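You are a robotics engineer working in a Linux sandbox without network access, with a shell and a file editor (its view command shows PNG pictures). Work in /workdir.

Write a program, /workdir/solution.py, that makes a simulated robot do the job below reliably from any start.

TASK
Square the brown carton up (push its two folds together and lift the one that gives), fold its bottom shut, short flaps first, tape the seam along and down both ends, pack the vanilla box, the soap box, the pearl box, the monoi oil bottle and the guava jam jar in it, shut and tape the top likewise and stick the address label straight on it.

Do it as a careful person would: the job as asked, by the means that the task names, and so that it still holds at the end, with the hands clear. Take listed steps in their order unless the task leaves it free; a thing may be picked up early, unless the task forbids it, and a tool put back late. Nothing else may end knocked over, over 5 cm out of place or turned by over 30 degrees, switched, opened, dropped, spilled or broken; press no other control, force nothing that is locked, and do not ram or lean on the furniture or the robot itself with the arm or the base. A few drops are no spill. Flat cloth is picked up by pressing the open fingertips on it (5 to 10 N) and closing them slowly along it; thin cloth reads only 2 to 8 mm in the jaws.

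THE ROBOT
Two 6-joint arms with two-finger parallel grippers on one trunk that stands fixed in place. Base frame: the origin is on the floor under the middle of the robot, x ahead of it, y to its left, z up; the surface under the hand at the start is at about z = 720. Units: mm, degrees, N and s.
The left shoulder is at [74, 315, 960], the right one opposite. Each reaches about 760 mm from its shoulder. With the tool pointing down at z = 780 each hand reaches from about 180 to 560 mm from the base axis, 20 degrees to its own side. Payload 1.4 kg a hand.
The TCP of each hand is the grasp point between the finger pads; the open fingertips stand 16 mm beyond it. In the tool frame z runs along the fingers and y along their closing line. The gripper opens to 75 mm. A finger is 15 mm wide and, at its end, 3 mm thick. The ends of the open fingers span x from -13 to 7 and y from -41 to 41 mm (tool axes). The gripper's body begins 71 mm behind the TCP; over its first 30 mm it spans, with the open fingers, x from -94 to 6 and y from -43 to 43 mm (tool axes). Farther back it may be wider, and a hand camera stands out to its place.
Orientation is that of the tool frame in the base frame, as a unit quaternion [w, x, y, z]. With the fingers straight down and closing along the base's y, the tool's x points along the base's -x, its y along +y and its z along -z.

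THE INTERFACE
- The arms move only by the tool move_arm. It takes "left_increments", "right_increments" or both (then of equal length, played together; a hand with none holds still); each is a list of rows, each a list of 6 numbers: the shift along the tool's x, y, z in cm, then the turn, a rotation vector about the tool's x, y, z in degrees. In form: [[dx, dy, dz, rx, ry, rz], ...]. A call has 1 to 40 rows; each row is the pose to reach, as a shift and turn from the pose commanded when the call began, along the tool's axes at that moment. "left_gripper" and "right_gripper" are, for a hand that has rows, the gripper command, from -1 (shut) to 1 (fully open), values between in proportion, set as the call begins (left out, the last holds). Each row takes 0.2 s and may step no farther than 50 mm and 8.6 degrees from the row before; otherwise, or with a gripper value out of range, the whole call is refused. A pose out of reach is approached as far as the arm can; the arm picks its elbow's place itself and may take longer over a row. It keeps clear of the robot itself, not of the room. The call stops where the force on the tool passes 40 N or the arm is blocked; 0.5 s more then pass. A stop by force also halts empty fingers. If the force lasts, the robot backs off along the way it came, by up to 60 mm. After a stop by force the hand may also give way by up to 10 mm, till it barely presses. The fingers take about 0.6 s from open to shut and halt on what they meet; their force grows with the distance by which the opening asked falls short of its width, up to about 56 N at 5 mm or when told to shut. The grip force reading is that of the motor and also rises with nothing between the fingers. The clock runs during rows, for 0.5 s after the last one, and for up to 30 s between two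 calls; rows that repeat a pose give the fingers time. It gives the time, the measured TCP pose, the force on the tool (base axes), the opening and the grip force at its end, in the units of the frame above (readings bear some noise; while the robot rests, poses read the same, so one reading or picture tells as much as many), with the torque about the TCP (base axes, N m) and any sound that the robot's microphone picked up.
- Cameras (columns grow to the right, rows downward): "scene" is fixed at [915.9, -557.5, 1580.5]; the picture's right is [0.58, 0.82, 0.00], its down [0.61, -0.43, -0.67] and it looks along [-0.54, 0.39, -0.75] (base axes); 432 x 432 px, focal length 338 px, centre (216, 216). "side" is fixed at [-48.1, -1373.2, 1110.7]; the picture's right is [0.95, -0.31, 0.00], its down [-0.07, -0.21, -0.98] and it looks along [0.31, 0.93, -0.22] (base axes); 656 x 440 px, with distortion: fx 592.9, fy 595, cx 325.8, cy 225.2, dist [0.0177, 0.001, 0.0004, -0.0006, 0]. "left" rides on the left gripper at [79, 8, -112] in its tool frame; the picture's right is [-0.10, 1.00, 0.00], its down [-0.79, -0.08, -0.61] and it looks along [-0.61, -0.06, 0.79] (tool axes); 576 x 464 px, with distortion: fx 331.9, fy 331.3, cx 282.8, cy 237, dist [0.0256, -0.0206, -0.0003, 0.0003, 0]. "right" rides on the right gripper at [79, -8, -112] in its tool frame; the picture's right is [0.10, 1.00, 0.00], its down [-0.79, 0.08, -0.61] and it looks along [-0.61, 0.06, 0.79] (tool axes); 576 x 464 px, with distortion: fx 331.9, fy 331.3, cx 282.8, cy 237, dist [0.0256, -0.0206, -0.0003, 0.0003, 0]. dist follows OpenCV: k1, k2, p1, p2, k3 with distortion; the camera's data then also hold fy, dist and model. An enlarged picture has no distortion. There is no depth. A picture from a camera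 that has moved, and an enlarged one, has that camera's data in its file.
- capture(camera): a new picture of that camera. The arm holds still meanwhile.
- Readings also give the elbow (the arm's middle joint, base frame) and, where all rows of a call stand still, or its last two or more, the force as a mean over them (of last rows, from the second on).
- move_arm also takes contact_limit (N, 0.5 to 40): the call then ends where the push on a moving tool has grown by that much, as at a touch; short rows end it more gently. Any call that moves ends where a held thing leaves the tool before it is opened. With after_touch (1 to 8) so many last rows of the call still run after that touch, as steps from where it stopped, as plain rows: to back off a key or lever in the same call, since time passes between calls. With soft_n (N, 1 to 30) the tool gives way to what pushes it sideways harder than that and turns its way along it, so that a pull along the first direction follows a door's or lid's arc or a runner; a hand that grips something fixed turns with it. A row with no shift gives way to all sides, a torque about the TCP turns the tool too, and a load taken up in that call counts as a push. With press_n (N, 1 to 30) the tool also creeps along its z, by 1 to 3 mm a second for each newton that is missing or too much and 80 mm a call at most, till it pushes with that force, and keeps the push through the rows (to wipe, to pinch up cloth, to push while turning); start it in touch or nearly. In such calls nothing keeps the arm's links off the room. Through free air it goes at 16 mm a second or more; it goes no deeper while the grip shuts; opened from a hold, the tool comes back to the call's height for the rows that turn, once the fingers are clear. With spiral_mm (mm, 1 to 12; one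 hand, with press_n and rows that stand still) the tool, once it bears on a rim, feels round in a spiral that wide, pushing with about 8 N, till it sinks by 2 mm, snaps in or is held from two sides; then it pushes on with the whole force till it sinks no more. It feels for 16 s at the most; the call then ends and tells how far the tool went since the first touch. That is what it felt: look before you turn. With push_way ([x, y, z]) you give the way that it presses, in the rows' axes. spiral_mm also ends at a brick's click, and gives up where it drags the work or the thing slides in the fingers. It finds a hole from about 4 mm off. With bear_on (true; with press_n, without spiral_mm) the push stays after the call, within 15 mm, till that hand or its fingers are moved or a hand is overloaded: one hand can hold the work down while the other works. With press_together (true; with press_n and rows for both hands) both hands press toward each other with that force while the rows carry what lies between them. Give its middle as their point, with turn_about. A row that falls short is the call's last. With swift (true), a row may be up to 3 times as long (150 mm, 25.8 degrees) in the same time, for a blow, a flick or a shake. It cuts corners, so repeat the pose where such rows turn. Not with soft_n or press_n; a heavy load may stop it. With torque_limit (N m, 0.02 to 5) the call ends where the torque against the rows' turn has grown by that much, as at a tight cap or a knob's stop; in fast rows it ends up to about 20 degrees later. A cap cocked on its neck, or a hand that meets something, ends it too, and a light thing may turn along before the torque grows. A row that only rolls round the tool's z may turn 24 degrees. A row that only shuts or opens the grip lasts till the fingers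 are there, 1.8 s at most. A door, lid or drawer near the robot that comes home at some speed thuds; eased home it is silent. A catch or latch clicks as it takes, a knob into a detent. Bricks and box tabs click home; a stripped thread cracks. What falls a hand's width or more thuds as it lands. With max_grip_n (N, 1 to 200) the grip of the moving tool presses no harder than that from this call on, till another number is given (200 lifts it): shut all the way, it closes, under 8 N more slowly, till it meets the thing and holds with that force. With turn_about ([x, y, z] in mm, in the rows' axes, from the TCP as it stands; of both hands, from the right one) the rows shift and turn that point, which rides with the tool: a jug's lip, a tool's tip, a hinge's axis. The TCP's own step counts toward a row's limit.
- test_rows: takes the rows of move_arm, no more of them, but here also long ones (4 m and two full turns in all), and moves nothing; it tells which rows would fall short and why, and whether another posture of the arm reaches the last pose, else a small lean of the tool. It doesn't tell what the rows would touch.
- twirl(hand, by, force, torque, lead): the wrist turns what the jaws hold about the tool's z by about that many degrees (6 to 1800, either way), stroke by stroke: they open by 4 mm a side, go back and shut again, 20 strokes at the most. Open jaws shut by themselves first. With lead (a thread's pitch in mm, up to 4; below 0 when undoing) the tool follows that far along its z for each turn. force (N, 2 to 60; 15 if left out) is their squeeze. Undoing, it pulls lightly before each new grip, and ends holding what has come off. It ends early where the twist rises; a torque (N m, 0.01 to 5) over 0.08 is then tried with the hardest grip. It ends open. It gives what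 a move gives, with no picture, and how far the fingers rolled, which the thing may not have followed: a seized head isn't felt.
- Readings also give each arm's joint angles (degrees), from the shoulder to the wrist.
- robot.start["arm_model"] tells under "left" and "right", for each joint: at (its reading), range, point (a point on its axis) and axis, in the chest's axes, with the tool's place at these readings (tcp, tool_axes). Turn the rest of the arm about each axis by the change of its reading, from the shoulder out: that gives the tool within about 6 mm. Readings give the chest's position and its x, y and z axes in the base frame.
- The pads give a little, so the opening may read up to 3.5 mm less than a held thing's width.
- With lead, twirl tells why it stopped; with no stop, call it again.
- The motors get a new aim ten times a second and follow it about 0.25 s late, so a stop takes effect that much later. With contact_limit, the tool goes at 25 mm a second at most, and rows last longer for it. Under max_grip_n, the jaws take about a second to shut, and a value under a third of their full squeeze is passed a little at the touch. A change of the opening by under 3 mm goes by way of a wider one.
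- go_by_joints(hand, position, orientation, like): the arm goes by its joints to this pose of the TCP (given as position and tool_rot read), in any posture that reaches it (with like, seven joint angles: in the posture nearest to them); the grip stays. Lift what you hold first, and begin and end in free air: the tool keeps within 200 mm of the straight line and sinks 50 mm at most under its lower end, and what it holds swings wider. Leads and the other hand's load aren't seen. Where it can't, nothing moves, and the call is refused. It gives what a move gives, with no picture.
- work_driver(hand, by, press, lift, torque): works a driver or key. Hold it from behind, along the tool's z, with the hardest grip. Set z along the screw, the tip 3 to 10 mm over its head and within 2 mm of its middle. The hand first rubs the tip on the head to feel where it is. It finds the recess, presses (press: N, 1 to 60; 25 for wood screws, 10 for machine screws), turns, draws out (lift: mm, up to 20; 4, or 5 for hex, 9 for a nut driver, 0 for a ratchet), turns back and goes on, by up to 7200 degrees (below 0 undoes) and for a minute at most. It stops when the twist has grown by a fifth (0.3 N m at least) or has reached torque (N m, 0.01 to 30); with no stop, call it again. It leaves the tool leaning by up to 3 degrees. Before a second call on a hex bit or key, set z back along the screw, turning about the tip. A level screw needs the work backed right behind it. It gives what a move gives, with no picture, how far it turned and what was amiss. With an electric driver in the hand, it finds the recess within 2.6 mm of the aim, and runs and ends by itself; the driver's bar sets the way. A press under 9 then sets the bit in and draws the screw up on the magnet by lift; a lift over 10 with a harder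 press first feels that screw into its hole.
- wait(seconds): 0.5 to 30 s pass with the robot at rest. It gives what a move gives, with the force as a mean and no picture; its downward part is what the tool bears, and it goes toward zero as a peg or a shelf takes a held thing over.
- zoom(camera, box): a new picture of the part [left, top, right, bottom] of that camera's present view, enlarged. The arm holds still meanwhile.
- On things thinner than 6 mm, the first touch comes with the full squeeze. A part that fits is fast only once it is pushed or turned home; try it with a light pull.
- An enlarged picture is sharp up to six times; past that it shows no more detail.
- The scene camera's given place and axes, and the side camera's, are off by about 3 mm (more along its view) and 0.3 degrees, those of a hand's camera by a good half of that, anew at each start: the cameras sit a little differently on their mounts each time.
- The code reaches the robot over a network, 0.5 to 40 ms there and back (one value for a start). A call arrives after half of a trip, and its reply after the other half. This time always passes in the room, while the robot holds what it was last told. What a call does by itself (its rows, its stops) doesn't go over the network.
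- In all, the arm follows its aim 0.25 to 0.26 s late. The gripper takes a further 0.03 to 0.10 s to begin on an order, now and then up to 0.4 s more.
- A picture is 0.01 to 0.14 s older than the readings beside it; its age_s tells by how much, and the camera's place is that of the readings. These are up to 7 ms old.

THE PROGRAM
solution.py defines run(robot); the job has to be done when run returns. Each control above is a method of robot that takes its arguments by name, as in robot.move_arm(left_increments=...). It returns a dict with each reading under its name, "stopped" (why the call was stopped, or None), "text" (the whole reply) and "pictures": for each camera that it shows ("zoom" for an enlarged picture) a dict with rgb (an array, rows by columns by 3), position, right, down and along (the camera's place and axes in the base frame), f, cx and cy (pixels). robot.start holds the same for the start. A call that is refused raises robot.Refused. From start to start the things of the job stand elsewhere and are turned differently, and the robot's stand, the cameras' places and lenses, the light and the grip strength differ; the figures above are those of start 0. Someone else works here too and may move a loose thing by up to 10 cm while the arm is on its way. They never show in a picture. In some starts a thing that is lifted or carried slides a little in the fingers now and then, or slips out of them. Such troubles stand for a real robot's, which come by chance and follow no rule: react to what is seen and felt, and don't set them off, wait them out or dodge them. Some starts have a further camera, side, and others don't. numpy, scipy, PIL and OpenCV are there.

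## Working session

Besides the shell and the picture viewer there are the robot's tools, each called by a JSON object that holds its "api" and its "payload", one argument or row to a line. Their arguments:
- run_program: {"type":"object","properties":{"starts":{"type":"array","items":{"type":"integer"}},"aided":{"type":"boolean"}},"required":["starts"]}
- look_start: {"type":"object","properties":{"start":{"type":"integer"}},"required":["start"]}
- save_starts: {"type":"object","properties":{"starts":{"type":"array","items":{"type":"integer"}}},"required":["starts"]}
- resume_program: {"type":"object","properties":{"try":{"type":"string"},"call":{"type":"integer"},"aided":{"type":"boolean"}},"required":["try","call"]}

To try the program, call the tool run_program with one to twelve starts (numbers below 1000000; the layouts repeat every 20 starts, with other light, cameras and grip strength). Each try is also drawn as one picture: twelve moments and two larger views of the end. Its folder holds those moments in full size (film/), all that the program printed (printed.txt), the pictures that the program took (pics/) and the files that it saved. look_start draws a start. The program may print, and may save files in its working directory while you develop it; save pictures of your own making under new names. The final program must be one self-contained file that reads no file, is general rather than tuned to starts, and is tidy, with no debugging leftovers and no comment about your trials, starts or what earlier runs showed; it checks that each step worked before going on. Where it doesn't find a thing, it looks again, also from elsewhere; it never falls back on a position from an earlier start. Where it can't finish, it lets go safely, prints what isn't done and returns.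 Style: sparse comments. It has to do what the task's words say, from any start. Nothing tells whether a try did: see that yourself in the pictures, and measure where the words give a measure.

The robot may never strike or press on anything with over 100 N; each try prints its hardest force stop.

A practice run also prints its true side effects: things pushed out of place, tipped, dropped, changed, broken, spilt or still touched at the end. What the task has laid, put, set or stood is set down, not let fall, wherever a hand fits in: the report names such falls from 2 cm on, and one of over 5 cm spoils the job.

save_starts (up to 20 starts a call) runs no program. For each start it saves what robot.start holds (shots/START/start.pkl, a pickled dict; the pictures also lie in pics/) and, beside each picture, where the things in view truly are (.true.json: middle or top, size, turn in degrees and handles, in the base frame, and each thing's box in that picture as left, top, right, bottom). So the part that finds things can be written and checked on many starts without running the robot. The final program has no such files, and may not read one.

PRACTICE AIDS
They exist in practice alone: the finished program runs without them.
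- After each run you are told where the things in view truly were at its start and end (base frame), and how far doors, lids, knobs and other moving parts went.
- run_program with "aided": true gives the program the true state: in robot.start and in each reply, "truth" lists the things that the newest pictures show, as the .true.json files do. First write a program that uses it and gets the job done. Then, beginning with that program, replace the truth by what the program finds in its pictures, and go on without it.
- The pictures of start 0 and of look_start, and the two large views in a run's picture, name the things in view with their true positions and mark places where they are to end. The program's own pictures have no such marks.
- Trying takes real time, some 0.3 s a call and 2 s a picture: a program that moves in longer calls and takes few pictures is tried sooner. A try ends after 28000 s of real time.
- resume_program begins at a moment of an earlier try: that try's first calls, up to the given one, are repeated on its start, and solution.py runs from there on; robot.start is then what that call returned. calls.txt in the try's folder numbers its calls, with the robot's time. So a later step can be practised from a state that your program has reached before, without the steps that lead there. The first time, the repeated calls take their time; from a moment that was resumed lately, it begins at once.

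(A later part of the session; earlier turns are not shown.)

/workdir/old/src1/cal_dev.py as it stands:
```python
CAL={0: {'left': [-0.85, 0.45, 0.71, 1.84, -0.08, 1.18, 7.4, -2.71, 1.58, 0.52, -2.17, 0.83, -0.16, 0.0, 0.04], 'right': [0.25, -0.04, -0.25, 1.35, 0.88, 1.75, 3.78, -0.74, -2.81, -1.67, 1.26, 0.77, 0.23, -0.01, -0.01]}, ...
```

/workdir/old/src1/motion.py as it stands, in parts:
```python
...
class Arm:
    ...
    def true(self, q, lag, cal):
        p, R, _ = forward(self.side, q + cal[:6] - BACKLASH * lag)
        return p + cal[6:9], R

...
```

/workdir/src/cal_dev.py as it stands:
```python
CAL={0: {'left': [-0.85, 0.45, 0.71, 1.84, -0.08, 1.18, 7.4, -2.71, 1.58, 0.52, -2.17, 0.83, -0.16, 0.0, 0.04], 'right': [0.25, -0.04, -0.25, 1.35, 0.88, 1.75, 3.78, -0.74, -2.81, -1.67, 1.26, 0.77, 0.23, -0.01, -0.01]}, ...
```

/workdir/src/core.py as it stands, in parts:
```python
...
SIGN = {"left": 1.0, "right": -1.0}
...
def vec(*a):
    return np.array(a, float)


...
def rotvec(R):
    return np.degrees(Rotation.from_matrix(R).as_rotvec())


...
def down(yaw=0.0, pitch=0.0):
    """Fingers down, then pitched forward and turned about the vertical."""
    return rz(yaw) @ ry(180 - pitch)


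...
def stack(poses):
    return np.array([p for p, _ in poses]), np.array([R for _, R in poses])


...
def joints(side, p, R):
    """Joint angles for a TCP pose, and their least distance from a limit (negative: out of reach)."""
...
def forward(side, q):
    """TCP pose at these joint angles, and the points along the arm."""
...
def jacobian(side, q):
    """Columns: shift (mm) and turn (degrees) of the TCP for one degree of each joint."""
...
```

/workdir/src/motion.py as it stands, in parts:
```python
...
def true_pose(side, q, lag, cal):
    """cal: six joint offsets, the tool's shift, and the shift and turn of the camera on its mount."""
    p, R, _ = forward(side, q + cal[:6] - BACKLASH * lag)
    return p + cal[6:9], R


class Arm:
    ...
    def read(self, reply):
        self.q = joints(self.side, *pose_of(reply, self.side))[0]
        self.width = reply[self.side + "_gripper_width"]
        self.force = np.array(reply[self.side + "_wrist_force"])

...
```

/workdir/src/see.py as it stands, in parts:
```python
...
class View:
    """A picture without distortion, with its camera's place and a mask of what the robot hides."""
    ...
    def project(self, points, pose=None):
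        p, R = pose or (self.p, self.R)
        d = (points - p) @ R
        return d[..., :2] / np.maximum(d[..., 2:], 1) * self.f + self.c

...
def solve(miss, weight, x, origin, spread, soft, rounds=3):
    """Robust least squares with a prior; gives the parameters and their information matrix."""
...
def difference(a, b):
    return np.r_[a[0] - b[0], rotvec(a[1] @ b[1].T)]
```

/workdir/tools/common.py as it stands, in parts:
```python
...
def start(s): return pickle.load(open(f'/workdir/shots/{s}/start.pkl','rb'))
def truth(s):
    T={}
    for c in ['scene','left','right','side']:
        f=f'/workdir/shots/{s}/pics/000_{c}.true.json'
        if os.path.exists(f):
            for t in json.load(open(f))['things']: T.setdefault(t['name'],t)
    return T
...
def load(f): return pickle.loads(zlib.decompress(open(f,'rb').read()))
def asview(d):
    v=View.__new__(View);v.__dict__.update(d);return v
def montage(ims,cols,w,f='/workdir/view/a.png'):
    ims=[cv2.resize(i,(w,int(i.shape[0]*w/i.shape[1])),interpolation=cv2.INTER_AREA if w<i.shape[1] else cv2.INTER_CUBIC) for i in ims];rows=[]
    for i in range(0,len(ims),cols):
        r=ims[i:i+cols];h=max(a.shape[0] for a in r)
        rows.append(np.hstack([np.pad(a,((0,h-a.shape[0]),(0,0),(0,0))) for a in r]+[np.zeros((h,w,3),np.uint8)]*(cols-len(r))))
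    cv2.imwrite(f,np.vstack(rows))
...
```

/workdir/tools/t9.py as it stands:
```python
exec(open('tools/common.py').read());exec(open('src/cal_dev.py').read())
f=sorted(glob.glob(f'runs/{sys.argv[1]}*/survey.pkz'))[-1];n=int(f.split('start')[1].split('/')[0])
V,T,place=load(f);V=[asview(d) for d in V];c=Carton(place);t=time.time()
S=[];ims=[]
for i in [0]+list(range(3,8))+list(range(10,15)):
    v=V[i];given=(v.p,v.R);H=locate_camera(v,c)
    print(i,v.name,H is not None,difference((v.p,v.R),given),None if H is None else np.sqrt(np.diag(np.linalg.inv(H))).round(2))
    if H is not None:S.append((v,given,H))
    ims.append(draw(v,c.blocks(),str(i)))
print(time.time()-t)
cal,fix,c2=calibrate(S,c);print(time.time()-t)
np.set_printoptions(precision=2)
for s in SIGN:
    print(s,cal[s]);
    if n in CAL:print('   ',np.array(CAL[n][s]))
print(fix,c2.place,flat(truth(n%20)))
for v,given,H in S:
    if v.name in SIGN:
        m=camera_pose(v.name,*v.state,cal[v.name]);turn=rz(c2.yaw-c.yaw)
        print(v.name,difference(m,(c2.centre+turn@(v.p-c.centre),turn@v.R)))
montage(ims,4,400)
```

View /workdir/view/a.png

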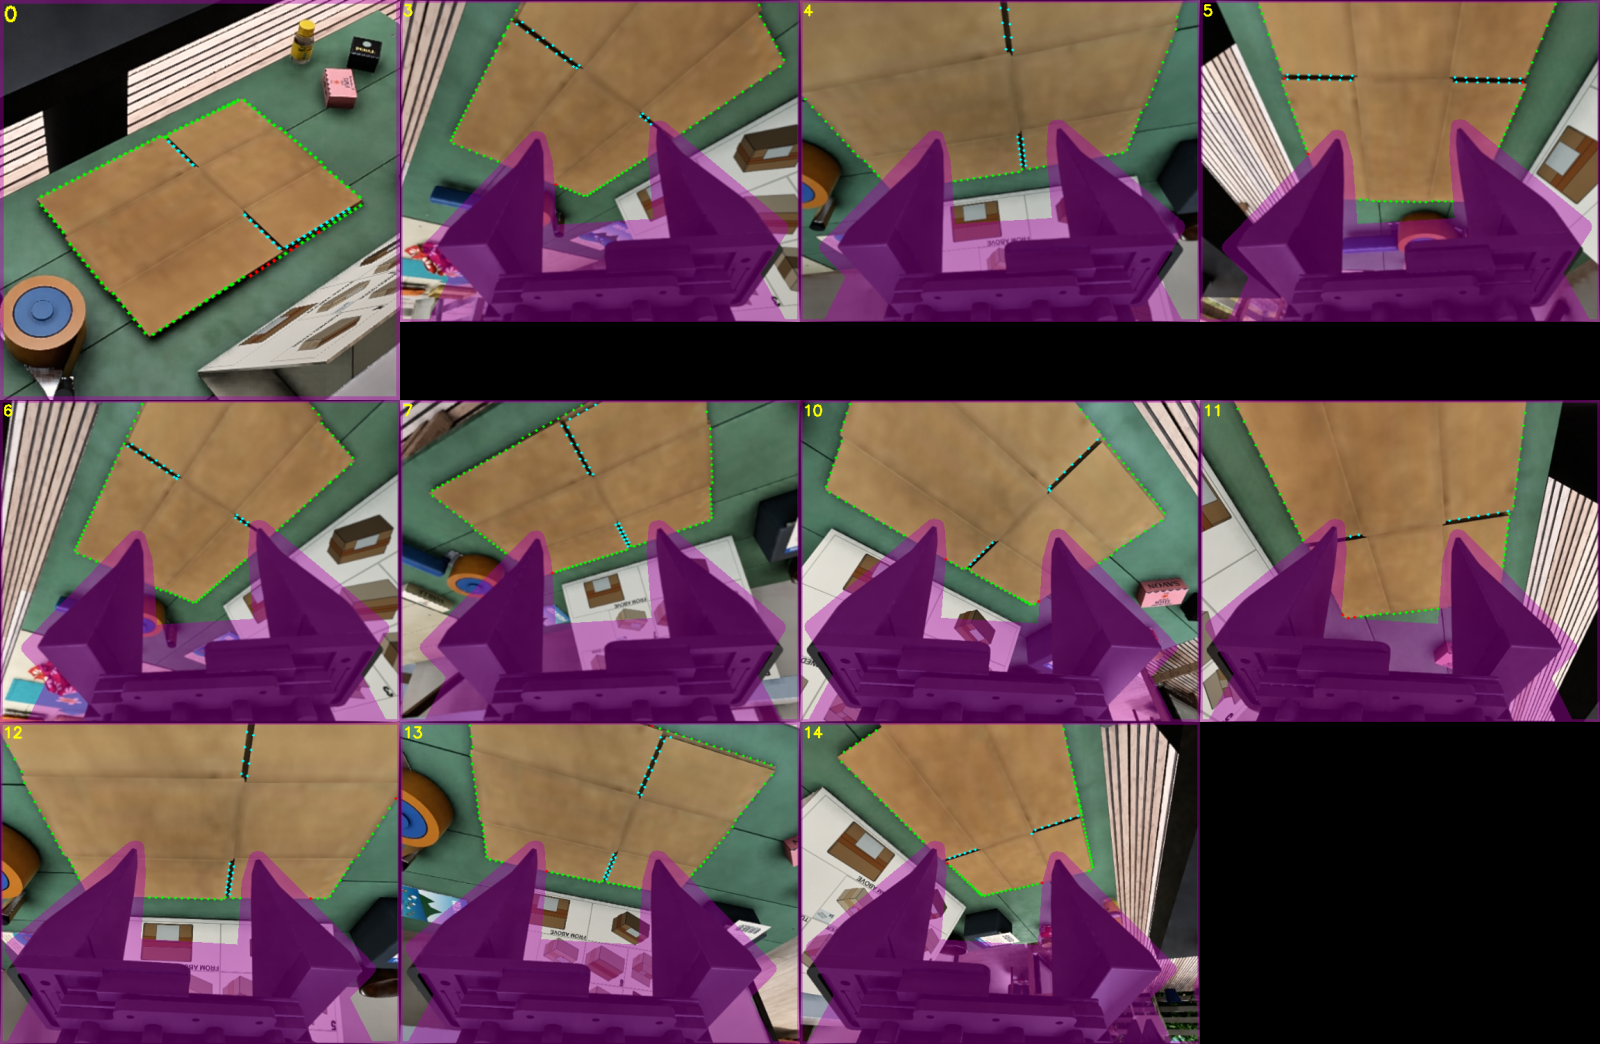

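```bash
cd /workdir && sed -n 1,60p old/src1/motion.py; cat old/src1/sq.py old/src1/flip.py old/src1/flaps.py old/src1/gun.py old/src1/tape.py old/src1/dev.py
```

```text
FRICTION = vec(0.18, 0.55, 0.58, 0.55, 0.55, 0.3)
STIFFNESS = vec(80, 80, 80, 10, 10, 10) * np.pi / 180
BACKLASH = 0.08


class Trouble(Exception):
    pass


def jacobian(side, q):
    """Columns: shift (mm) and turn (degrees) of the TCP for one degree of each joint."""
    s = SIGN[side]
    p, R, pts = forward(side, q)
    bend = rot(Z, -s * q[0]) @ Y
    axes = [-s * Z, bend, bend, bend, s * np.cross(unit(pts[3] - pts[2]), bend), -s * R[:, 2]]
    points = [vec(60, 300 * s, 960), pts[0], pts[1], pts[2], pts[3], pts[3]]
    return np.array([np.r_[np.cross(a, p - o) * np.pi / 180, a] for a, o in zip(axes, points)]).T


def between(a, b, u):
    return a[0] + (b[0] - a[0]) * u, from_rotvec(rotvec(b[1] @ a[1].T) * u) @ a[1]


def apart(a, b):
    return np.linalg.norm(a[0] - b[0]), np.linalg.norm(rotvec(b[1] @ a[1].T))


class Arm:
    """One arm: its calibration, what it was last told and where it truly is."""

    def __init__(self, side, reply):
        self.side = side
        self.cal = np.zeros(15)
        self.lag = np.zeros(6)
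        self.bias = np.zeros(6)
        self.load = None
        self.push = None
        self.read(reply)
        self.told = pose_of(reply, side)
        self.aim = self.pose

    def read(self, reply):
        self.q = joints(self.side, *pose_of(reply, self.side))[0]
        self.width = reply[self.side + "_gripper_width"]
        self.force = np.array(reply[self.side + "_wrist_force"])

    def true(self, q, lag, cal):
        p, R, _ = forward(self.side, q + cal[:6] - BACKLASH * lag)
        return p + cal[6:9], R

    @property
    def pose(self):
        return self.true(self.q, self.lag, self.cal)

    def motor(self, p, R):
        q = joints(self.side, p - self.cal[6:9], R)[0] - self.cal[:6]
        return q

c=vec(405,35,720);W=24;T=vec(-3,0,16);ll=30
def L(y,z,lean): return tip(c+vec(0,y,z),rot(X,-lean)@down(0,0))
def V(th,lam,sh=0,dy=0,dz=0):
    t,l=np.radians([th,lam])
    ky,kz=-120-170*np.cos(t),7+170*np.sin(t)
    ny=ky+min(W/np.cos(l),-3.5*np.sin(t)+W*np.sin(l)/np.tan(t)+W*np.cos(l))
    return tip(c+vec(0,ny+sh+dy,kz+dz),rot(X,lam)@down(0,0),(-3,W/2,16))
def go(g,th,P,sh=0,left=True,zl=1,lam=None,H=0):
    t=np.radians(th)
    f=vec(0,np.cos(t),-np.sin(t))*P+H*vec(0,np.sin(t),np.cos(t))
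    g.right.push=(f,T); g.left.push=(vec(0,-max(f[1],0),-1 if zl<2 else 0),T) if left else None
    g.move(left=L(124+sh,zl,ll) if left else None,right=V(th,lam or np.interp(th,[15,70,90,135],[10,35,40,25]),sh),speed=60,hold=1);brief(g,'th%d'%th);tr(g)
def square(g):
    g.move(left=L(133,150,ll),right=V(2,10,0,-8,150),grip={'left':0,'right':W})
    g.move(left=L(135,20,ll),right=V(2,10,0,-8,20));g.settle('left','right')
    g.move(left=L(133,2,ll),right=V(2,10,0,-8,-1),speed=40)
    g.move(left=L(124,1,ll),right=V(2,10,0,0,-1),speed=40)
    for F,z in [(10,-1),(10,12),(14,12),(18,12),(22,12)]:
        g.left.push=(vec(0,-F,-1),T);g.right.push=(vec(0,F,0),T)
        g.move(left=L(124,1,ll),right=V(2,10,0,0,z),speed=40,hold=1)
        tr(g)
        if ANG['w']>3: break
    for th,P in [(12,14),(25,11),(45,8),(65,7),(88,5)]: go(g,th,P,H=2)
    go(g,88,2,0,zl=15,H=1);go(g,88,2,-120,zl=15,H=0)
    go(g,88,7,-120,zl=15,H=2)
    g.left.push=None
    g.move(left=[L(50,30,ll),L(180,250,20)]);tr(g,'left gone')
def side(s,p,dl,pitch,roll):
    R=rot(Y,pitch-90)@rot(X,-SIGN[s]*(90-dl))@down()@rot(Z,roll*-SIGN[s])
    return tip(p,R)
def both(g,c,dy,pitch,roll,F=0,sp=80,dl=40):
    for s in SIGN: g.arm[s].push=(vec(0,-SIGN[s]*F,0),T)
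    goal={s:side(s,c+vec(0,SIGN[s]*(122+dy),0),dl,pitch,roll) for s in SIGN}
    m=[g.arm[s].margin(*goal[s]) for s in SIGN]
    g.move(**goal,speed=sp,grip={'left':0,'right':0});brief(g,'%s %d %d m%d,%d'%(c,pitch,roll,*m));tr(g)
C=vec(406,0.5,861)
def arc(n,half,up,th,r,gap,C=C):
    t=np.radians(th);nn=n*np.cos(t)+Z*np.sin(t)
    return C+n*half+up*Z+r*(Z*np.cos(t)-n*np.sin(t))+(2+gap)*nn,nn
def sflap(s,th,r=66,gap=0,lam=None):
    lam=lam or np.interp(th,[0,110,150],[40,35,12])
    p,nn=arc(SIGN[s]*Y,121.7,52,th,r,gap)
    return tip(p,rot(X,-SIGN[s]*lam)@down(-90*SIGN[s]),(np.interp(th+lam,[80,100],[-13,7]),0,16)),nn
def sgo(g,ths,tag='',F=0,sides=SIGN,**k):
    for s in sides: g.arm[s].push=(-F*sflap(s,ths[-1])[1],T)
    g.move(**{s:[sflap(s,th,**k)[0] for th in ths] for s in sides},speed=80,hold=1);brief(g,'%s th%d'%(tag,ths[-1]));tr(g)

def lflap(s,K,yaw,th,r=68,gap=0):
    n=rot(Z,yaw)@Y*SIGN[s]
    p,nn=arc(n,87,55.5,th,r,gap+3,K)
    return tip(p,rot(Z,yaw)@rot(X,-SIGN[s]*28)@down(0,25)),nn
def lgo(g,K,yaw,ths,tag='',F=0,sides=SIGN,**k):
    for s in sides: g.arm[s].push=(-F*lflap(s,K,yaw,ths[-1])[1],T)
    goal={s:[lflap(s,K,yaw,th,**k)[0] for th in ths] for s in sides}
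    g.move(**goal,speed=80,hold=1);brief(g,'%s th%d %s'%(tag,ths[-1],chk(g)));tr(g)
def chk(g):
    return 'm%d,%d g%d'%(*[a.margin(*a.aim) for a in g.arm.values()],gap(*[arm_balls(s,*a.aim) for s,a in g.arm.items()]))
def centre():
    t=TRUTH['brown carton'];return vec(*t['centre'])+87*rot(Z,t['yaw']+90)@X,t['yaw']+180
def other(s): return 'left' if s=='right' else 'right'
def straddle(K,yaw,a,h): return tip(K+rot(Z,yaw)@vec(a,0,57.5+h),down(yaw,35),(5,0,16))
def lfold(g,K,yaw,s,ths,down_n):
    o=other(s)
    for th in ths:
        goal,nn=lflap(s,K,yaw,th,r=np.interp(th,[50,90],[72,62]))
        g.arm[s].push=(-6*nn,T);g.arm[o].push=(6*nn*vec(1,1,0)-Z*down_n,T)
        g.move(**{s:goal,o:g.arm[o].aim},speed=80,hold=1);brief(g,'%s th%d %s'%(s,th,chk(g)));tr(g)
ROLLER=vec(141.5,-50.5,0);GRASP=vec(-48,-17,-5);BETA=40
def gunR(travel,psi):
    t=rot(Z,travel)@X;a=np.radians(psi)
    gx=-Z*np.cos(a)-t*np.sin(a);gy=-t*np.cos(a)+Z*np.sin(a)
    return np.column_stack([gx,gy,np.cross(gx,gy)])
def gunpose(roller,Rg): return roller-Rg@(ROLLER-GRASP),Rg@down(0,BETA)
def ingun(p): return down(0,BETA).T@(p-GRASP)
def roller_of(a): p,R=a.pose; return p+R@ingun(ROLLER)
def gt(g,tag=''):
    a=g.right;p,R=a.pose
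    t=[t for t in g.reply.get('truth',[]) if 'gun' in t['name']]
    log(tag,'t%.0f'%g.reply['clock'],'roller',roller_of(a),'e',roller_of(a)-a.aim[0]-a.aim[1]@ingun(ROLLER),'F',a.force,'m%.0f'%a.margin(*a.aim),'gun-mine',[vec(*x['centre'])-p-R@ingun(vec(0,0,0)) for x in t])
def takegun(g):
    t=TRUTH['blue tape gun'];Rg=rot(Z,t['yaw']);c=vec(*t['centre'])
    p,R=c+Rg@GRASP,Rg@down(0,BETA)
    g.swing('right',(p+vec(0,0,110),R),grip={'right':50})
    g.move(right=(p+vec(0,0,35),R));g.settle('right')
    g.move(right=(p,R),speed=60);g.settle('right');gt(g,'at')
    log('grip',g.grip('right',0));gt(g,'held')
    return p,R
class Tape:
    def __init__(s,g,off=12):
        s.g=g;s.K,s.yaw=centre();s.t=rot(Z,s.yaw+180)@X;s.top=s.K+57.5*Z+np.cross(Z,s.t)*off
    def __call__(s,a,z,psi,f=(0,0),sp=50,pic=None,at=None):
        g=s.g;g.right.push=(s.t*f[0]+Z*f[1],ingun(ROLLER))
        g.move(right=gunpose(s.top+s.t*a+Z*z,gunR(s.yaw+180,psi)),speed=sp,hold=2)
        r=roller_of(g.right)-s.top;F=g.right.force-Z*-4.5;v=np.cross(Z,s.t);gx=g.right.pose[1]@down(0,BETA).T@X
        log('%d %d %d %s %s'%(a,z,psi,f,chk(g)),'at %.0f,%.0f,%.0f psi%.0f'%(r@s.t,r@v,r[2],np.degrees(np.arctan2(-gx@s.t,-gx[2]))),'F %.0f,%.0f,%.0f'%(F@s.t,F@v,F[2]));tr(g)
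        if pic: s.pic(pic,a if at is None else at)
    def pic(s,pic,a): snap(s.g,pic,s.top+s.t*a,120);snap(s.g,pic,s.top+s.t*a+10*Z,100,'side')


import time, pickle
np.set_printoptions(precision=1, suppress=True, linewidth=220)
LOG = open('log.txt', 'w')
def log(*a): print(*a, file=LOG, flush=True)
STD = ('position','tool_rot','wrist_force','moment','gripper_width','finger_force','joint angles','elbow','chest','clock','allow a turn','mean force','stops so far')
def note(r):
    e = [l for l in r['text'].split('\n') if not any(k in l.split(':')[0] for k in STD)]
    if e: log('  !', r['clock'], [x[:230] for x in e])
def show(g, tag, *sides):
    for s in sides or SIGN:
        a = g.arm[s]; p, R = a.pose
        log(tag, g.reply['clock'], s[0], p, 'err', p - a.aim[0], rotvec(R @ a.aim[1].T), 'F', a.force, 'w', a.width, 'm%.0f' % a.margin(*a.aim))
def px(c, p):
    d = np.asarray(p) - c['position']
    return vec(c['cx'] + c['f'] * (d @ c['right']) / (d @ c['along']), c['cy'] + c['f'] * (d @ c['down']) / (d @ c['along']))
NSNAP = [0]
CAMS = {}
TRUTH = {}
def snap(g, tag, p, size=260, cam='scene'):
    if cam not in CAMS:
        CAMS[cam] = g.robot.start['pictures'][cam] if cam in g.robot.start.get('pictures', {}) else g.robot.capture(camera=cam)['pictures'][cam]
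    c = CAMS[cam]; u = px(c, p); h = size * c['f'] / ((p - c['position']) @ c['along'])
    H, W = c['rgb'].shape[:2]; hw = h * W / H; h = min(h, H / 2); hw = min(hw, W / 2)
    u = np.clip(u, [hw, h], [W - hw, H - h])
    r = g.robot.zoom(camera=cam, box=[int(u[0] - hw), int(u[1] - h), int(u[0] + hw), int(u[1] + h)])
    NSNAP[0] += 1
    im = r['pictures']['zoom']['rgb']
    cv2.imwrite('s%02d_%s.jpg' % (NSNAP[0], tag), (255 * (im[:, :, ::-1] / 255.) ** 0.75).astype(np.uint8))
    for t in r.get('truth', []): TRUTH[t['name']] = t
    if 'truth' in r:
        log('   truth', tag, ' '.join('%s=%s' % (''.join(w[0] for w in t['name'].split()[2:]), t['now']) for t in r['truth'] if 'now' in t),
            [(t['centre'], t['yaw'], t['tilt']) for t in r['truth'] if t['name'] == 'brown carton'])
    return r['pictures']['zoom']
def handsnap(g, tag, side):
    r = g.robot.capture(camera=side); NSNAP[0] += 1
    cv2.imwrite('s%02d_%s.jpg' % (NSNAP[0], tag), r['pictures'][side]['rgb'][:, :, ::-1])
def devrig(robot, n):
    g = Rig(Counted(robot))
    for s in SIGN:
        g.arm[s].cal = np.array(CAL[n][s]); g.arm[s].aim = g.arm[s].pose
    for t in robot.start.get('truth', []): TRUTH[t['name']] = t
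    x,y,a={0:(424,-371,10),1:(374,-421,10),5:(435,-401,17)}[n];TRUTH['blue tape gun']=dict(centre=[x,y,749],yaw=a)
    return g
def tip(p,R,at=(-3,0,16)):
    return np.asarray(p,float)-R@vec(*at),R
ANG={}
def tr(g,tag='',all=False):
    r=g.reply; out=[]
    for t in sorted(r.get('truth',[]),key=lambda t:t['name']):
        n=''.join(w[0] for w in t['name'].split()[2:])
        if n in('lw','rw','bw'): ANG['w']=180-t['now'] if n=='bw' else t['now']
        elif 'now' in t and (all or abs(t['now']-ANG.get(n,0))>0.6):
            out.append('%s=%.0f'%(n,t['now'])); ANG[n]=t['now']
        TRUTH[t['name']]=t
    log('   T',tag,'t%.0f w=%.0f'%(r['clock'],ANG.get('w',0)),' '.join(out),*['C%d,%d,%d y%d t%d'%(*t['centre'], t['yaw'], t['tilt']) for t in r.get('truth',[]) if t['name'] == 'brown carton'])
def brief(g,tag):
    log(tag,' | '.join('%s e%s F%s'%(s[0],np.round(a.pose[0]-a.aim[0]),np.round(a.force)) for s,a in g.arm.items()).replace('. ',' ').replace('.]',']'))
def ang(g,name):
    for t in g.reply.get('truth',[]): TRUTH[t['name']]=t
    return TRUTH['brown carton '+name]['now']
class Counted:
    def __init__(self, robot, n=0): self.r, self.n = robot, n
    def __getattr__(self, k):
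        a = getattr(self.r, k)
        if k in ('start', 'Refused'): return a
        def f(*x, **kw):
            self.n += 1
            return a(*x, **kw)
        return f
def mark(g, name, **extra):
    pickle.dump(dict(n=g.robot.n, arms={s: a.__dict__ for s, a in g.arm.items()}, truth=TRUTH, cams=CAMS, extra=extra), open('ck_%s.pkl' % name, 'wb'))
    log('MARK', name, 'call', g.robot.n); print('MARK', name, 'call', g.robot.n)
def resume(robot, run, name):
    d = pickle.load(open('/workdir/runs/%s/ck_%s.pkl' % (run, name), 'rb'))
    g = Rig(Counted(robot, d['n']))
    for s in SIGN: g.arm[s].__dict__.update(d['arms'][s])
    g.take(robot.start); TRUTH.update(d['truth']); CAMS.update(d['cams'])
    return g, d['extra']
```

```bash
cd /workdir && cat >> tools/t9.py <<'EOF'
if n in CAL:
  np.set_printoptions(precision=1)
  for s,k in SIGN.items():
    for p,R in [(vec(400,120*k,735),down(0,0)),(vec(400,120*k,920),down(0,35)),(vec(400,0,960),down(-60*k,40)),(vec(450,150*k,900),down(0,85)),(vec(500,380*k,750),down(0,20)),(vec(420,280*k,750),down(0,40))]:
        q=joints(s,p,R)[0];print(s,p,difference(true_pose(s,q,0,cal[s]),true_pose(s,q,0,np.array(CAL[n][s]))))
EOF
python3 tools/t9.py 043 | tail -12; cat tools/cal5.py | head -40
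```

```text
left [400. 120. 735.] [ 4.  -1.4 -1.4  0.3 -0.2 -0.2]
left [400. 120. 920.] [ 2.4 -0.7 -1.3 -0.  -0.2 -0. ]
left [400.   0. 960.] [ 0.5 -0.3 -1.2  0.   0.  -0. ]
left [450. 150. 900.] [ 4.4 -2.6 -3.6 -0.5 -0.1 -0.2]
left [500. 380. 750.] [ 6.2 -1.2 -1.3  0.2 -0.  -0.1]
left [420. 280. 750.] [ 6.4 -0.9 -3.3 -0.  -0.1 -0. ]
right [ 400. -120.  735.] [-0.6  0.  -0.8 -0.1  0.  -0.2]
right [ 400. -120.  920.] [ 0.   0.3 -0.7 -0.1  0.  -0.3]
right [400.   0. 960.] [ 0.8  0.5 -0.9 -0.1 -0.  -0.3]
right [ 450. -150.  900.] [-0.9 -0.4 -0.  -0.1  0.  -0.3]
right [ 500. -380.  750.] [-2.  -0.1 -0.8 -0.1  0.1 -0.2]
right [ 420. -280.  750.] [-1.8  0.1 -0.1 -0.1  0.  -0.3]
exec(open('tools/common.py').read())
np.set_printoptions(precision=2)
def jac(side,q):
    p,R,_=forward(side,q);J=[]
    for j in range(6):
        p2,R2,_=forward(side,q+np.eye(6)[j]*.01);J.append(np.r_[p2-p,rotvec(R2@R.T)]/.01)
    return np.array(J).T
def tau(side,q):
    def U(q):
        p,R,pts=forward(side,q)
        return 9.81e-3*(1.47*(pts[0]+pts[1])[2]/2+.98*(pts[1]+pts[2])[2]/2+.6*(pts[2]+pts[3])[2]/2+.9*(pts[3]+R@vec(8,0,55))[2])
    return np.array([-(U(q+np.eye(6)[j]*.01)-U(q))/np.radians(.01) for j in range(6)])

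out={}
for run in ['006_start0','006_start1','006_start5']:
  D=pickle.load(open(f'runs/{run}/true.pkl','rb'))
  for side in SIGN:
    d=[a for a in D if a[0]==side and a[8][:3].max()<1.2]
    A=[];b=[];
    for _,qm,q,qprev,p,R,pt,Rt,sd in d:
        J=jac(side,qm);cols=[J];pr=[3]*6
        cp=R@vec(79,8*SIGN[side],-112)
        cols.append(np.r_[np.eye(3),0*R]);pr+=[20]*3
        cols.append(np.r_[R,0*R]);cols.append(np.r_[np.cross(R.T,-cp).T*np.pi/180,R]);pr+=[2]*3+[.2]*3
        A.append(np.hstack(cols));b.append(np.r_[pt-p,rotvec(Rt@R.T)]+J@np.sign(q-qprev)*0.08)
    w0=np.tile([1,1,1,5,5,5],len(d));A=np.vstack(A);b=np.concatenate(b);w=w0
    for it in range(6):
          x=np.linalg.solve(A.T@(A*w[:,None]**2)+np.diag(.25/np.array(pr)**2),A.T@(b*w**2));r=(b-A@x).reshape(-1,6)
          w=w0/np.repeat(np.sqrt(1+(r[:,:3]**2).sum(1)/4),6)
    out.setdefault(int(run[-1]),{})[side]=x.round(2).tolist()
    print(run,side,x,np.median(np.linalg.norm(r[:,:3],axis=1)).round(2))
    for pp in [(350,0,800),(350,150,800),(350,300,800),(450,150,780)]:
        q=joints(side,vec(pp[0],pp[1]*SIGN[side],pp[2]),down())[0];print('     ',jac(side,q)[:3]@x[:6]+x[6:9],end='')
    print()
open('src/cal_dev.py','w').write('CAL='+repr(out)+'\n')
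```

```bash
cd /workdir && cat > tools/t10.py <<'EOF'
exec(open('tools/common.py').read())
np.set_printoptions(precision=2)
def tau(side,q):
    def U(q):
        p,R,pts=forward(side,q)
        return 9.81e-3*(1.47*(pts[0]+pts[1])[2]/2+.98*(pts[1]+pts[2])[2]/2+.6*(pts[2]+pts[3])[2]/2+.9*(pts[3]+R@vec(8,0,55))[2])
    return np.array([-(U(q+np.eye(6)[j]*.01)-U(q))/np.radians(.01) for j in range(6)])
sets=[]
for run in ['006_start0','006_start1','006_start5']:
  D=pickle.load(open(f'runs/{run}/true.pkl','rb'))
  for side in SIGN:
    d=[a for a in D if a[0]==side and a[8][:3].max()<1.2];sets.append((side,d));print(run,side,len(d))
    if run[-1]=='0':
        for a in d: print('  ',a[4].round(),a[2].round(),tau(side,a[2]).round(1))
for use in ([],[3],[1,2,3],[1,2,3,4]):
  A=[];b=[];n=len(sets)*15+len(use)+1;pr=[];C=[]
  for k,(side,d) in enumerate(sets):
    for _,qm,q,qprev,p,R,pt,Rt,sd in d:
        J=jacobian(side,qm);cp=R@vec(79,8*SIGN[side],-112);a=np.zeros((6,n))
        a[:,k*15:k*15+15]=np.hstack([J,np.r_[np.eye(3),0*R],np.r_[R,0*R],np.r_[np.cross(R.T,-cp).T*np.pi/180,R]])
        for i,j in enumerate(use):a[:,90+i]=J[:,j]*tau(side,q)[j]
        a[:,-1]=J@np.sign(q-qprev)
        A.append(a);b.append(np.r_[pt-p,rotvec(Rt@R.T)])
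    pr+=[3]*6+[20]*3+[2]*3+[.2]*3
  pr+=[3]*(len(use)+1);w0=np.tile([1,1,1,5,5,5],len(A));A=np.vstack(A);b=np.concatenate(b);w=w0
  for it in range(6):
      x=np.linalg.solve(A.T@(A*w[:,None]**2)+np.diag(.25/np.array(pr)**2),A.T@(b*w**2));r=(b-A@x).reshape(-1,6)
      w=w0/np.repeat(np.sqrt(1+(r[:,:3]**2).sum(1)/4),6)
  print(use,x[90:],np.median(abs(r),0))
  if len(use)in(0,3):
    for k,(side,d) in enumerate(sets):
        q=joints(side,vec(350,270*SIGN[side],800),down())[0];e=x[k*15:k*15+6].copy()
        for i,j in enumerate(use):e[j]+=x[90+i]*tau(side,q)[j]
        print('   ',x[k*15:k*15+15],'ref',jacobian(side,q)[:3]@e+x[k*15+6:k*15+9])
EOF
python3 tools/t10.py
```

```text
006_start0 left 27
   [ 272.   26. 1091.] [ 42. -13. 102.  55.  83.  91.] [-0.   3.6  5.5  0.8  0.1 -0. ]
   [ 348.  -34. 1005.] [38. 40. 49. 83. 70. 40.] [-0.  10.2  4.9  0.1  0.2 -0. ]
   [325.  18. 982.] [ 37.   2. 108.  37.  79.  50.] [-0.   5.9  5.6  0.7  0.1 -0. ]
   [343. -10. 979.] [ 46.  36.  58.  77.  82. -20.] [-0.   9.8  5.   0.2  0.  -0. ]
   [ 290.  157. 1077.] [10. -8. 97. 73. 58. 18.] [-0.   3.9  5.1  0.3  0.3 -0. ]
   [259. -31. 964.] [51. 13. 96. 55. 87. 77.] [-0.   7.2  5.2  0.3  0.1 -0. ]
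   [ 326.  159. 1066.] [ 33. -19. 107.  59.  85. -73.] [-0.   2.7  5.5  0.7 -0.   0. ]
   [ 278.  106. 1033.] [ 56.  -6. 102.  65. 106. -42.] [-0.   4.3  5.3  0.4 -0.2  0. ]
   [315. -22. 949.] [ 58.  29.  76.  65. 116.  50.] [-0.   9.1  5.1  0.2 -0.2  0. ]
   [ 294.  274. 1052.] [ -1. -23. 109.  71.  67. -51.] [-0.   1.9  5.2  0.5  0.1  0. ]
   [ 237.   22. 1010.] [ 74.  -2. 109.  50. 116. -36.] [-0.   5.1  5.4  0.5 -0.2  0. ]
   [269. 105. 963.] [ 62. -21. 135.  36. 109. -71.] [-0.   2.5  5.5  0.6 -0.2  0. ]
   [ 265.  208. 1137.] [ 20. -29.  95.  81.  70. -83.] [-0.   0.5  4.6  0.8  0.1  0. ]
   [284.  30. 925.] [ 58.  -6. 133.  15.  96. -43.] [-0.   4.4  5.3  0.8 -0.1  0. ]
   [261.  37. 993.] [ 63.  -2. 107.  50. 105. -26.] [-0.   5.2  5.4  0.5 -0.1  0. ]
   [ 291.  247. 1081.] [  7. -24. 102.  74.  68. -59.] [-0.   1.6  5.   0.6  0.1  0. ]
   [268. -53. 978.] [57. 24. 76. 64. 94. 33.] [-0.   8.6  5.2  0.3  0.  -0. ]
   [262.  34. 976.] [ 67.  -6. 118.  43. 105. -69.] [-0.   4.6  5.4  0.5 -0.2  0. ]
   [346.  93. 942.] [ 25.   1. 118.  30.  60. -22.] [-0.   5.5  5.4  0.6  0.2 -0. ]
   [303.  -2. 963.] [46. 24. 79. 67. 89. 42.] [-0.   8.5  5.1  0.2  0.1 -0. ]
   [ 293.   29. 1026.] [48. 18. 71. 79. 94. 24.] [-0.   7.5  5.   0.2 -0.  -0. ]
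   [ 333.  144. 1032.] [ 29. -15. 110.  59.  74. -95.] [-0.   3.4  5.5  0.6  0.1  0. ]
   [397. 117. 985.] [ 9. 20. 92. 54. 47. 23.] [-0.   7.9  5.1  0.2  0.3 -0.1]
   [ 297. -100.  941.] [ 60.  44.  53.  77. 107.  67.] [-0.  10.8  5.   0.1 -0.1  0. ]
   [325. -64. 927.] [ 70.  41.  71.  73. 122. -96.] [-0.  10.2  4.8 -0.1 -0.3 -0. ]
   [317.   4. 902.] [ 50.  13. 108.  31.  96.  14.] [-0.   7.2  5.3  0.6 -0.  -0. ]
   [ 248.   40. 1066.] [ 79.  -2. 101.  68. 128. -74.] [-0.   4.8  5.2  0.3 -0.3  0. ]
006_start0 right 27
   [ 342.  -74. 1030.] [ 46.  21.  69.  80. 105.  -4.] [-0.   7.9  5.   0.2 -0.1  0. ]
   [ 309. -176.  976.] [ -0.   3. 114.  64.  54.  46.] [-0.   5.2  4.7 -0.1  0.3 -0. ]
   [ 327. -193.  921.] [ -1.  23. 104.  67.  53.  20.] [-0.   7.4  4.2 -0.4  0.3 -0. ]
   [ 288. -201.  958.] [ 29. -29. 135.  40.  90. -35.] [-0.   1.6  5.6  0.7 -0.   0. ]
   [ 248. -264.  932.] [ 13. -29. 137.  54.  82. -44.] [-0.   1.2  5.3  0.4  0.   0. ]
   [276. -40. 909.] [47. 23. 94. 66. 96. 59.] [-0.   7.9  4.7 -0.1  0.   0. ]
   [ 212. -202. 1050.] [ 66. -25. 114.  81. 121. -22.] [-0.   1.5  4.9  0.1 -0.3  0. ]
   [ 216. -159. 1006.] [ 73. -15. 120.  70. 124. -24.] [-0.   2.8  5.   0.  -0.3  0. ]
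   [ 436. -200.  958.] [ 17.   9. 102.  49.  79. -88.] [-0.   6.6  5.4  0.5  0.   0. ]
   [ 233. -184.  977.] [ -8. -24. 140.  58.  47.  52.] [-0.   1.5  4.9  0.1  0.4 -0. ]
   [ 300. -208. 1094.] [-10. -14. 103.  78.  53.  61.] [-0.   3.   5.   0.2  0.3 -0. ]
   [ 326. -174. 1014.] [ -2. -10. 122.  54.  52.  78.] [-0.   3.7  5.2  0.3  0.3 -0. ]
   [262. -81. 974.] [ 52. -11. 116.  45. 101.   9.] [-0.   4.   5.5  0.6 -0.1  0. ]
   [ 405. -156.  940.] [ 31.   5. 112.  38.  94. -77.] [-0.   6.1  5.3  0.5 -0.1  0. ]
   [ 267. -133. 1064.] [20. -4. 93. 79. 64. 18.] [-0.   4.3  5.   0.2  0.2 -0. ]
   [270.  -7. 990.] [ 53.  13.  87.  67. 101.  60.] [-0.   7.1  5.2  0.3 -0.  -0. ]
   [ 423. -210. 1034.] [ 21.  18.  72.  84.  90. -88.] [-0.   7.5  4.9  0.1 -0.1  0. ]
   [ 329. -229.  906.] [  7.   5. 116.  55.  64. -54.] [-0.   5.5  4.7  0.   0.2 -0. ]
   [ 239. -171. 1030.] [ 60. -16. 110.  78. 110. -53.] [-0.   2.7  5.   0.1 -0.2  0. ]
   [ 292. -219.  983.] [ 27. -16. 119.  58.  92. -35.] [-0.   3.   5.3  0.4 -0.1  0. ]
   [ 278. -169. 1065.] [ 41. -16. 100.  74.  93. -53.] [-0.   2.8  5.1  0.5 -0.1  0. ]
   [ 275. -271. 1036.] [ -9. -25. 115.  70.  56. -51.] [-0.   1.6  5.2  0.4  0.2 -0. ]
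   [ 287. -213. 1024.] [ 23. -10. 103.  72.  92.  -6.] [-0.   3.6  5.1  0.3 -0.   0. ]
   [229. -55. 969.] [ 71.  22.  88.  80. 115. -14.] [-0.   7.7  4.6 -0.3 -0.2  0. ]
   [ 381. -118.  952.] [ 19.   3. 113.  45.  81.  95.] [-0.   5.7  5.3  0.5  0.1 -0. ]
   [ 238. -201. 1032.] [ 21. -16. 105.  78.  78.  -6.] [-0.   2.7  5.   0.2  0.1 -0. ]
   [ 366.  -88. 1049.] [27. 15. 74. 76. 85. 59.] [-0.   7.2  5.1  0.3  0.1 -0. ]
006_start1 left 27
006_start1 right 27
006_start5 left 26
006_start5 right 27
[] [-0.06] [0.52 0.53 0.58 0.08 0.1  0.07]
    [-0.87  0.43  0.75  1.81 -0.08  1.17  7.36 -2.73  1.8   0.5  -2.14  0.99 -0.16  0.    0.04] ref [-6.16  1.76 -0.88]
    [ 0.25 -0.06 -0.22  1.33  0.88  1.76  3.81 -0.78 -2.74 -1.72  1.24  0.8   0.23  0.   -0.01] ref [ 0.05 -1.04 -0.88]
    [-0.18  0.09  0.25 -0.71  0.62 -1.01 -2.17 -1.37  0.56 -0.29  0.2  -0.99 -0.02 -0.   -0.  ] ref [-0.92  2.01 -1.1 ]
    [ -0.57  -0.17   0.1   -2.88  -1.34  -1.07 -12.45   0.09   1.06  -0.54   1.12   2.67   0.13   0.04  -0.03] ref [-0.68  1.31 -0.51]
    [-0.6   0.17 -0.12  2.93  0.51  1.43  8.91 -4.75 -2.07 -0.33 -0.72  0.7  -0.13 -0.14  0.01] ref [-2.54 -0.26 -0.36]
    [-0.05 -0.32  0.51  0.05 -0.7  -1.49  3.74 -2.24 -0.95  0.6   0.64  1.42  0.14 -0.21 -0.03] ref [ 0.79 -1.88 -0.7 ]
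[3] [ 0.28 -0.06] [0.51 0.56 0.55 0.09 0.09 0.08]
[1, 2, 3] [ 0.04  0.1   0.32 -0.06] [0.53 0.48 0.49 0.09 0.09 0.07]
    [-0.78  0.02  0.42  1.69 -0.05  1.24  8.14 -3.    1.95  0.53 -1.91  1.18 -0.13 -0.    0.03] ref [-4.65  1.05 -0.34]
    [ 0.31 -0.36 -0.49  1.13  0.89  1.81  4.11 -0.92 -1.86 -1.93  1.15  1.09  0.23  0.04 -0.01] ref [ 0.64 -0.86 -0.41]
    [-0.12 -0.39 -0.08 -0.76  0.64 -0.96 -1.25 -1.91  0.18 -0.38  0.53 -1.11 -0.01  0.01 -0.01] ref [ 0.56  1.16 -0.74]
    [ -0.52  -0.51  -0.06  -3.11  -1.31  -1.02 -11.95   0.02   2.14  -0.6    1.07   2.84   0.1    0.05  -0.03] ref [-0.4   1.45  0.04]
    [-0.54 -0.21 -0.38  2.74  0.54  1.49  9.72 -5.06 -1.98 -0.49 -0.7   0.38 -0.11 -0.14  0.01] ref [-1.33 -0.89 -0.29]
    [-0.06 -0.7   0.05  0.08 -0.71 -1.5   4.45 -1.65 -1.73  0.54  0.4   1.12  0.14 -0.2  -0.02] ref [ 2.37 -1.21 -0.78]
[1, 2, 3, 4] [ 0.04  0.1   0.27 -0.36 -0.07] [0.52 0.5  0.49 0.09 0.08 0.07]
```

```bash
cd /workdir && cat > tools/t11.py <<'EOF'
exec(open('tools/common.py').read())
V,T,place=load(glob.glob('runs/043*/survey.pkz')[0]);V=[asview(d) for d in V]
montage([V[i].rgb[:,:,::-1] for i in (1,8,9,2,15,16)],3,576)
for k,t in truth(0).items():
    if 'carton' not in k: print({a:b for a,b in t.items() if a!='box'})
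EOF
python3 tools/t11.py
```

```text
{'name': 'vanilla box', 'centre': [488.0, -574.0, 733.0], 'size': [130.0, 36.0, 26.0], 'yaw': 179.0, 'tilt': 0, 'foot_top_z': [720.0, 746.0]}
{'name': 'soap box', 'centre': [349.0, 301.0, 734.0], 'size': [72.0, 46.0, 28.0], 'yaw': -39.0, 'tilt': 0, 'foot_top_z': [720.0, 748.0]}
{'name': 'pearl box', 'centre': [313.0, 402.0, 737.0], 'size': [52.0, 52.0, 35.0], 'yaw': 36.0, 'tilt': 0, 'foot_top_z': [720.0, 755.0]}
{'name': 'monoi oil bottle', 'centre': [242.0, 315.0, 759.0], 'size': [36.0, 36.0, 78.0], 'yaw': 64.0, 'tilt': 0, 'foot_top_z': [720.0, 798.0]}
{'name': 'guava jam jar', 'centre': [444.0, 419.0, 753.0], 'size': [46.0, 46.0, 66.0], 'yaw': -56.0, 'tilt': 0, 'foot_top_z': [720.0, 786.0]}
{'name': 'address label', 'centre': [565.0, 295.0, 795.0], 'size': [76.0, 114.0, 0.0], 'yaw': -90.0, 'tilt': 0, 'foot_top_z': [794.0, 796.0]}
```

View /workdir/view/a.png

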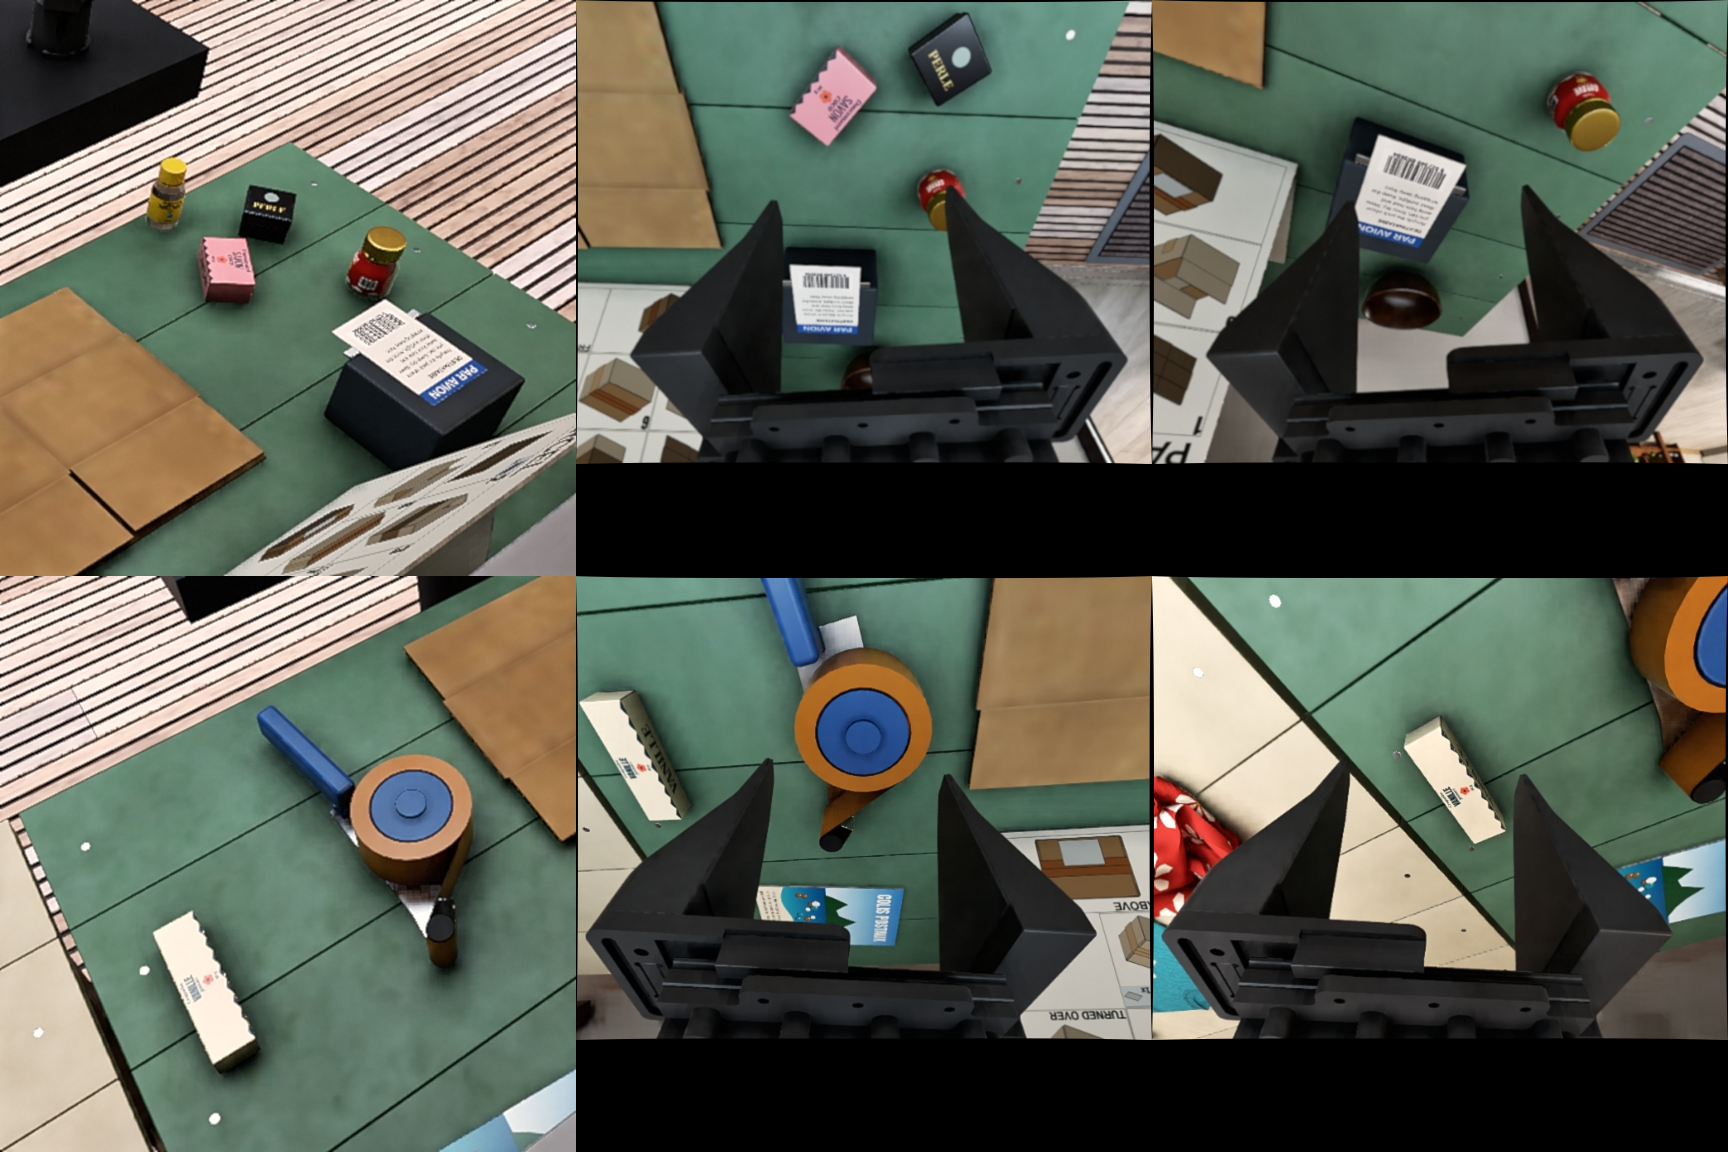

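```bash
cd /workdir && cat > tools/t12.py <<'EOF'
exec(open('tools/common.py').read())
ims=[]
xs=np.arange(950,50,-3.);ys=np.arange(700,-760,-3.)
P=np.stack(np.broadcast_arrays(xs[:,None],ys[None],720.),-1)
for n in range(20):
    v=View(start(n)['pictures']['scene'],'scene');im=cv2.remap(v.rgb,np.float32(v.project(P)),None,cv2.INTER_LINEAR)[:,:,::-1].copy()
    im=(255*(im/255)**.75).astype(np.uint8)
    for x in (200,300,400,500,600): cv2.line(im,(int((700-20)/3),int((950-x)/3)),(int((700+20)/3),int((950-x)/3)),(0,0,255))
    cv2.putText(im,str(n),(4,22),0,.7,(0,255,255),2);ims.append(im)
montage(ims,4,480)
EOF
python3 tools/t12.py
```

```text
(no output)
```

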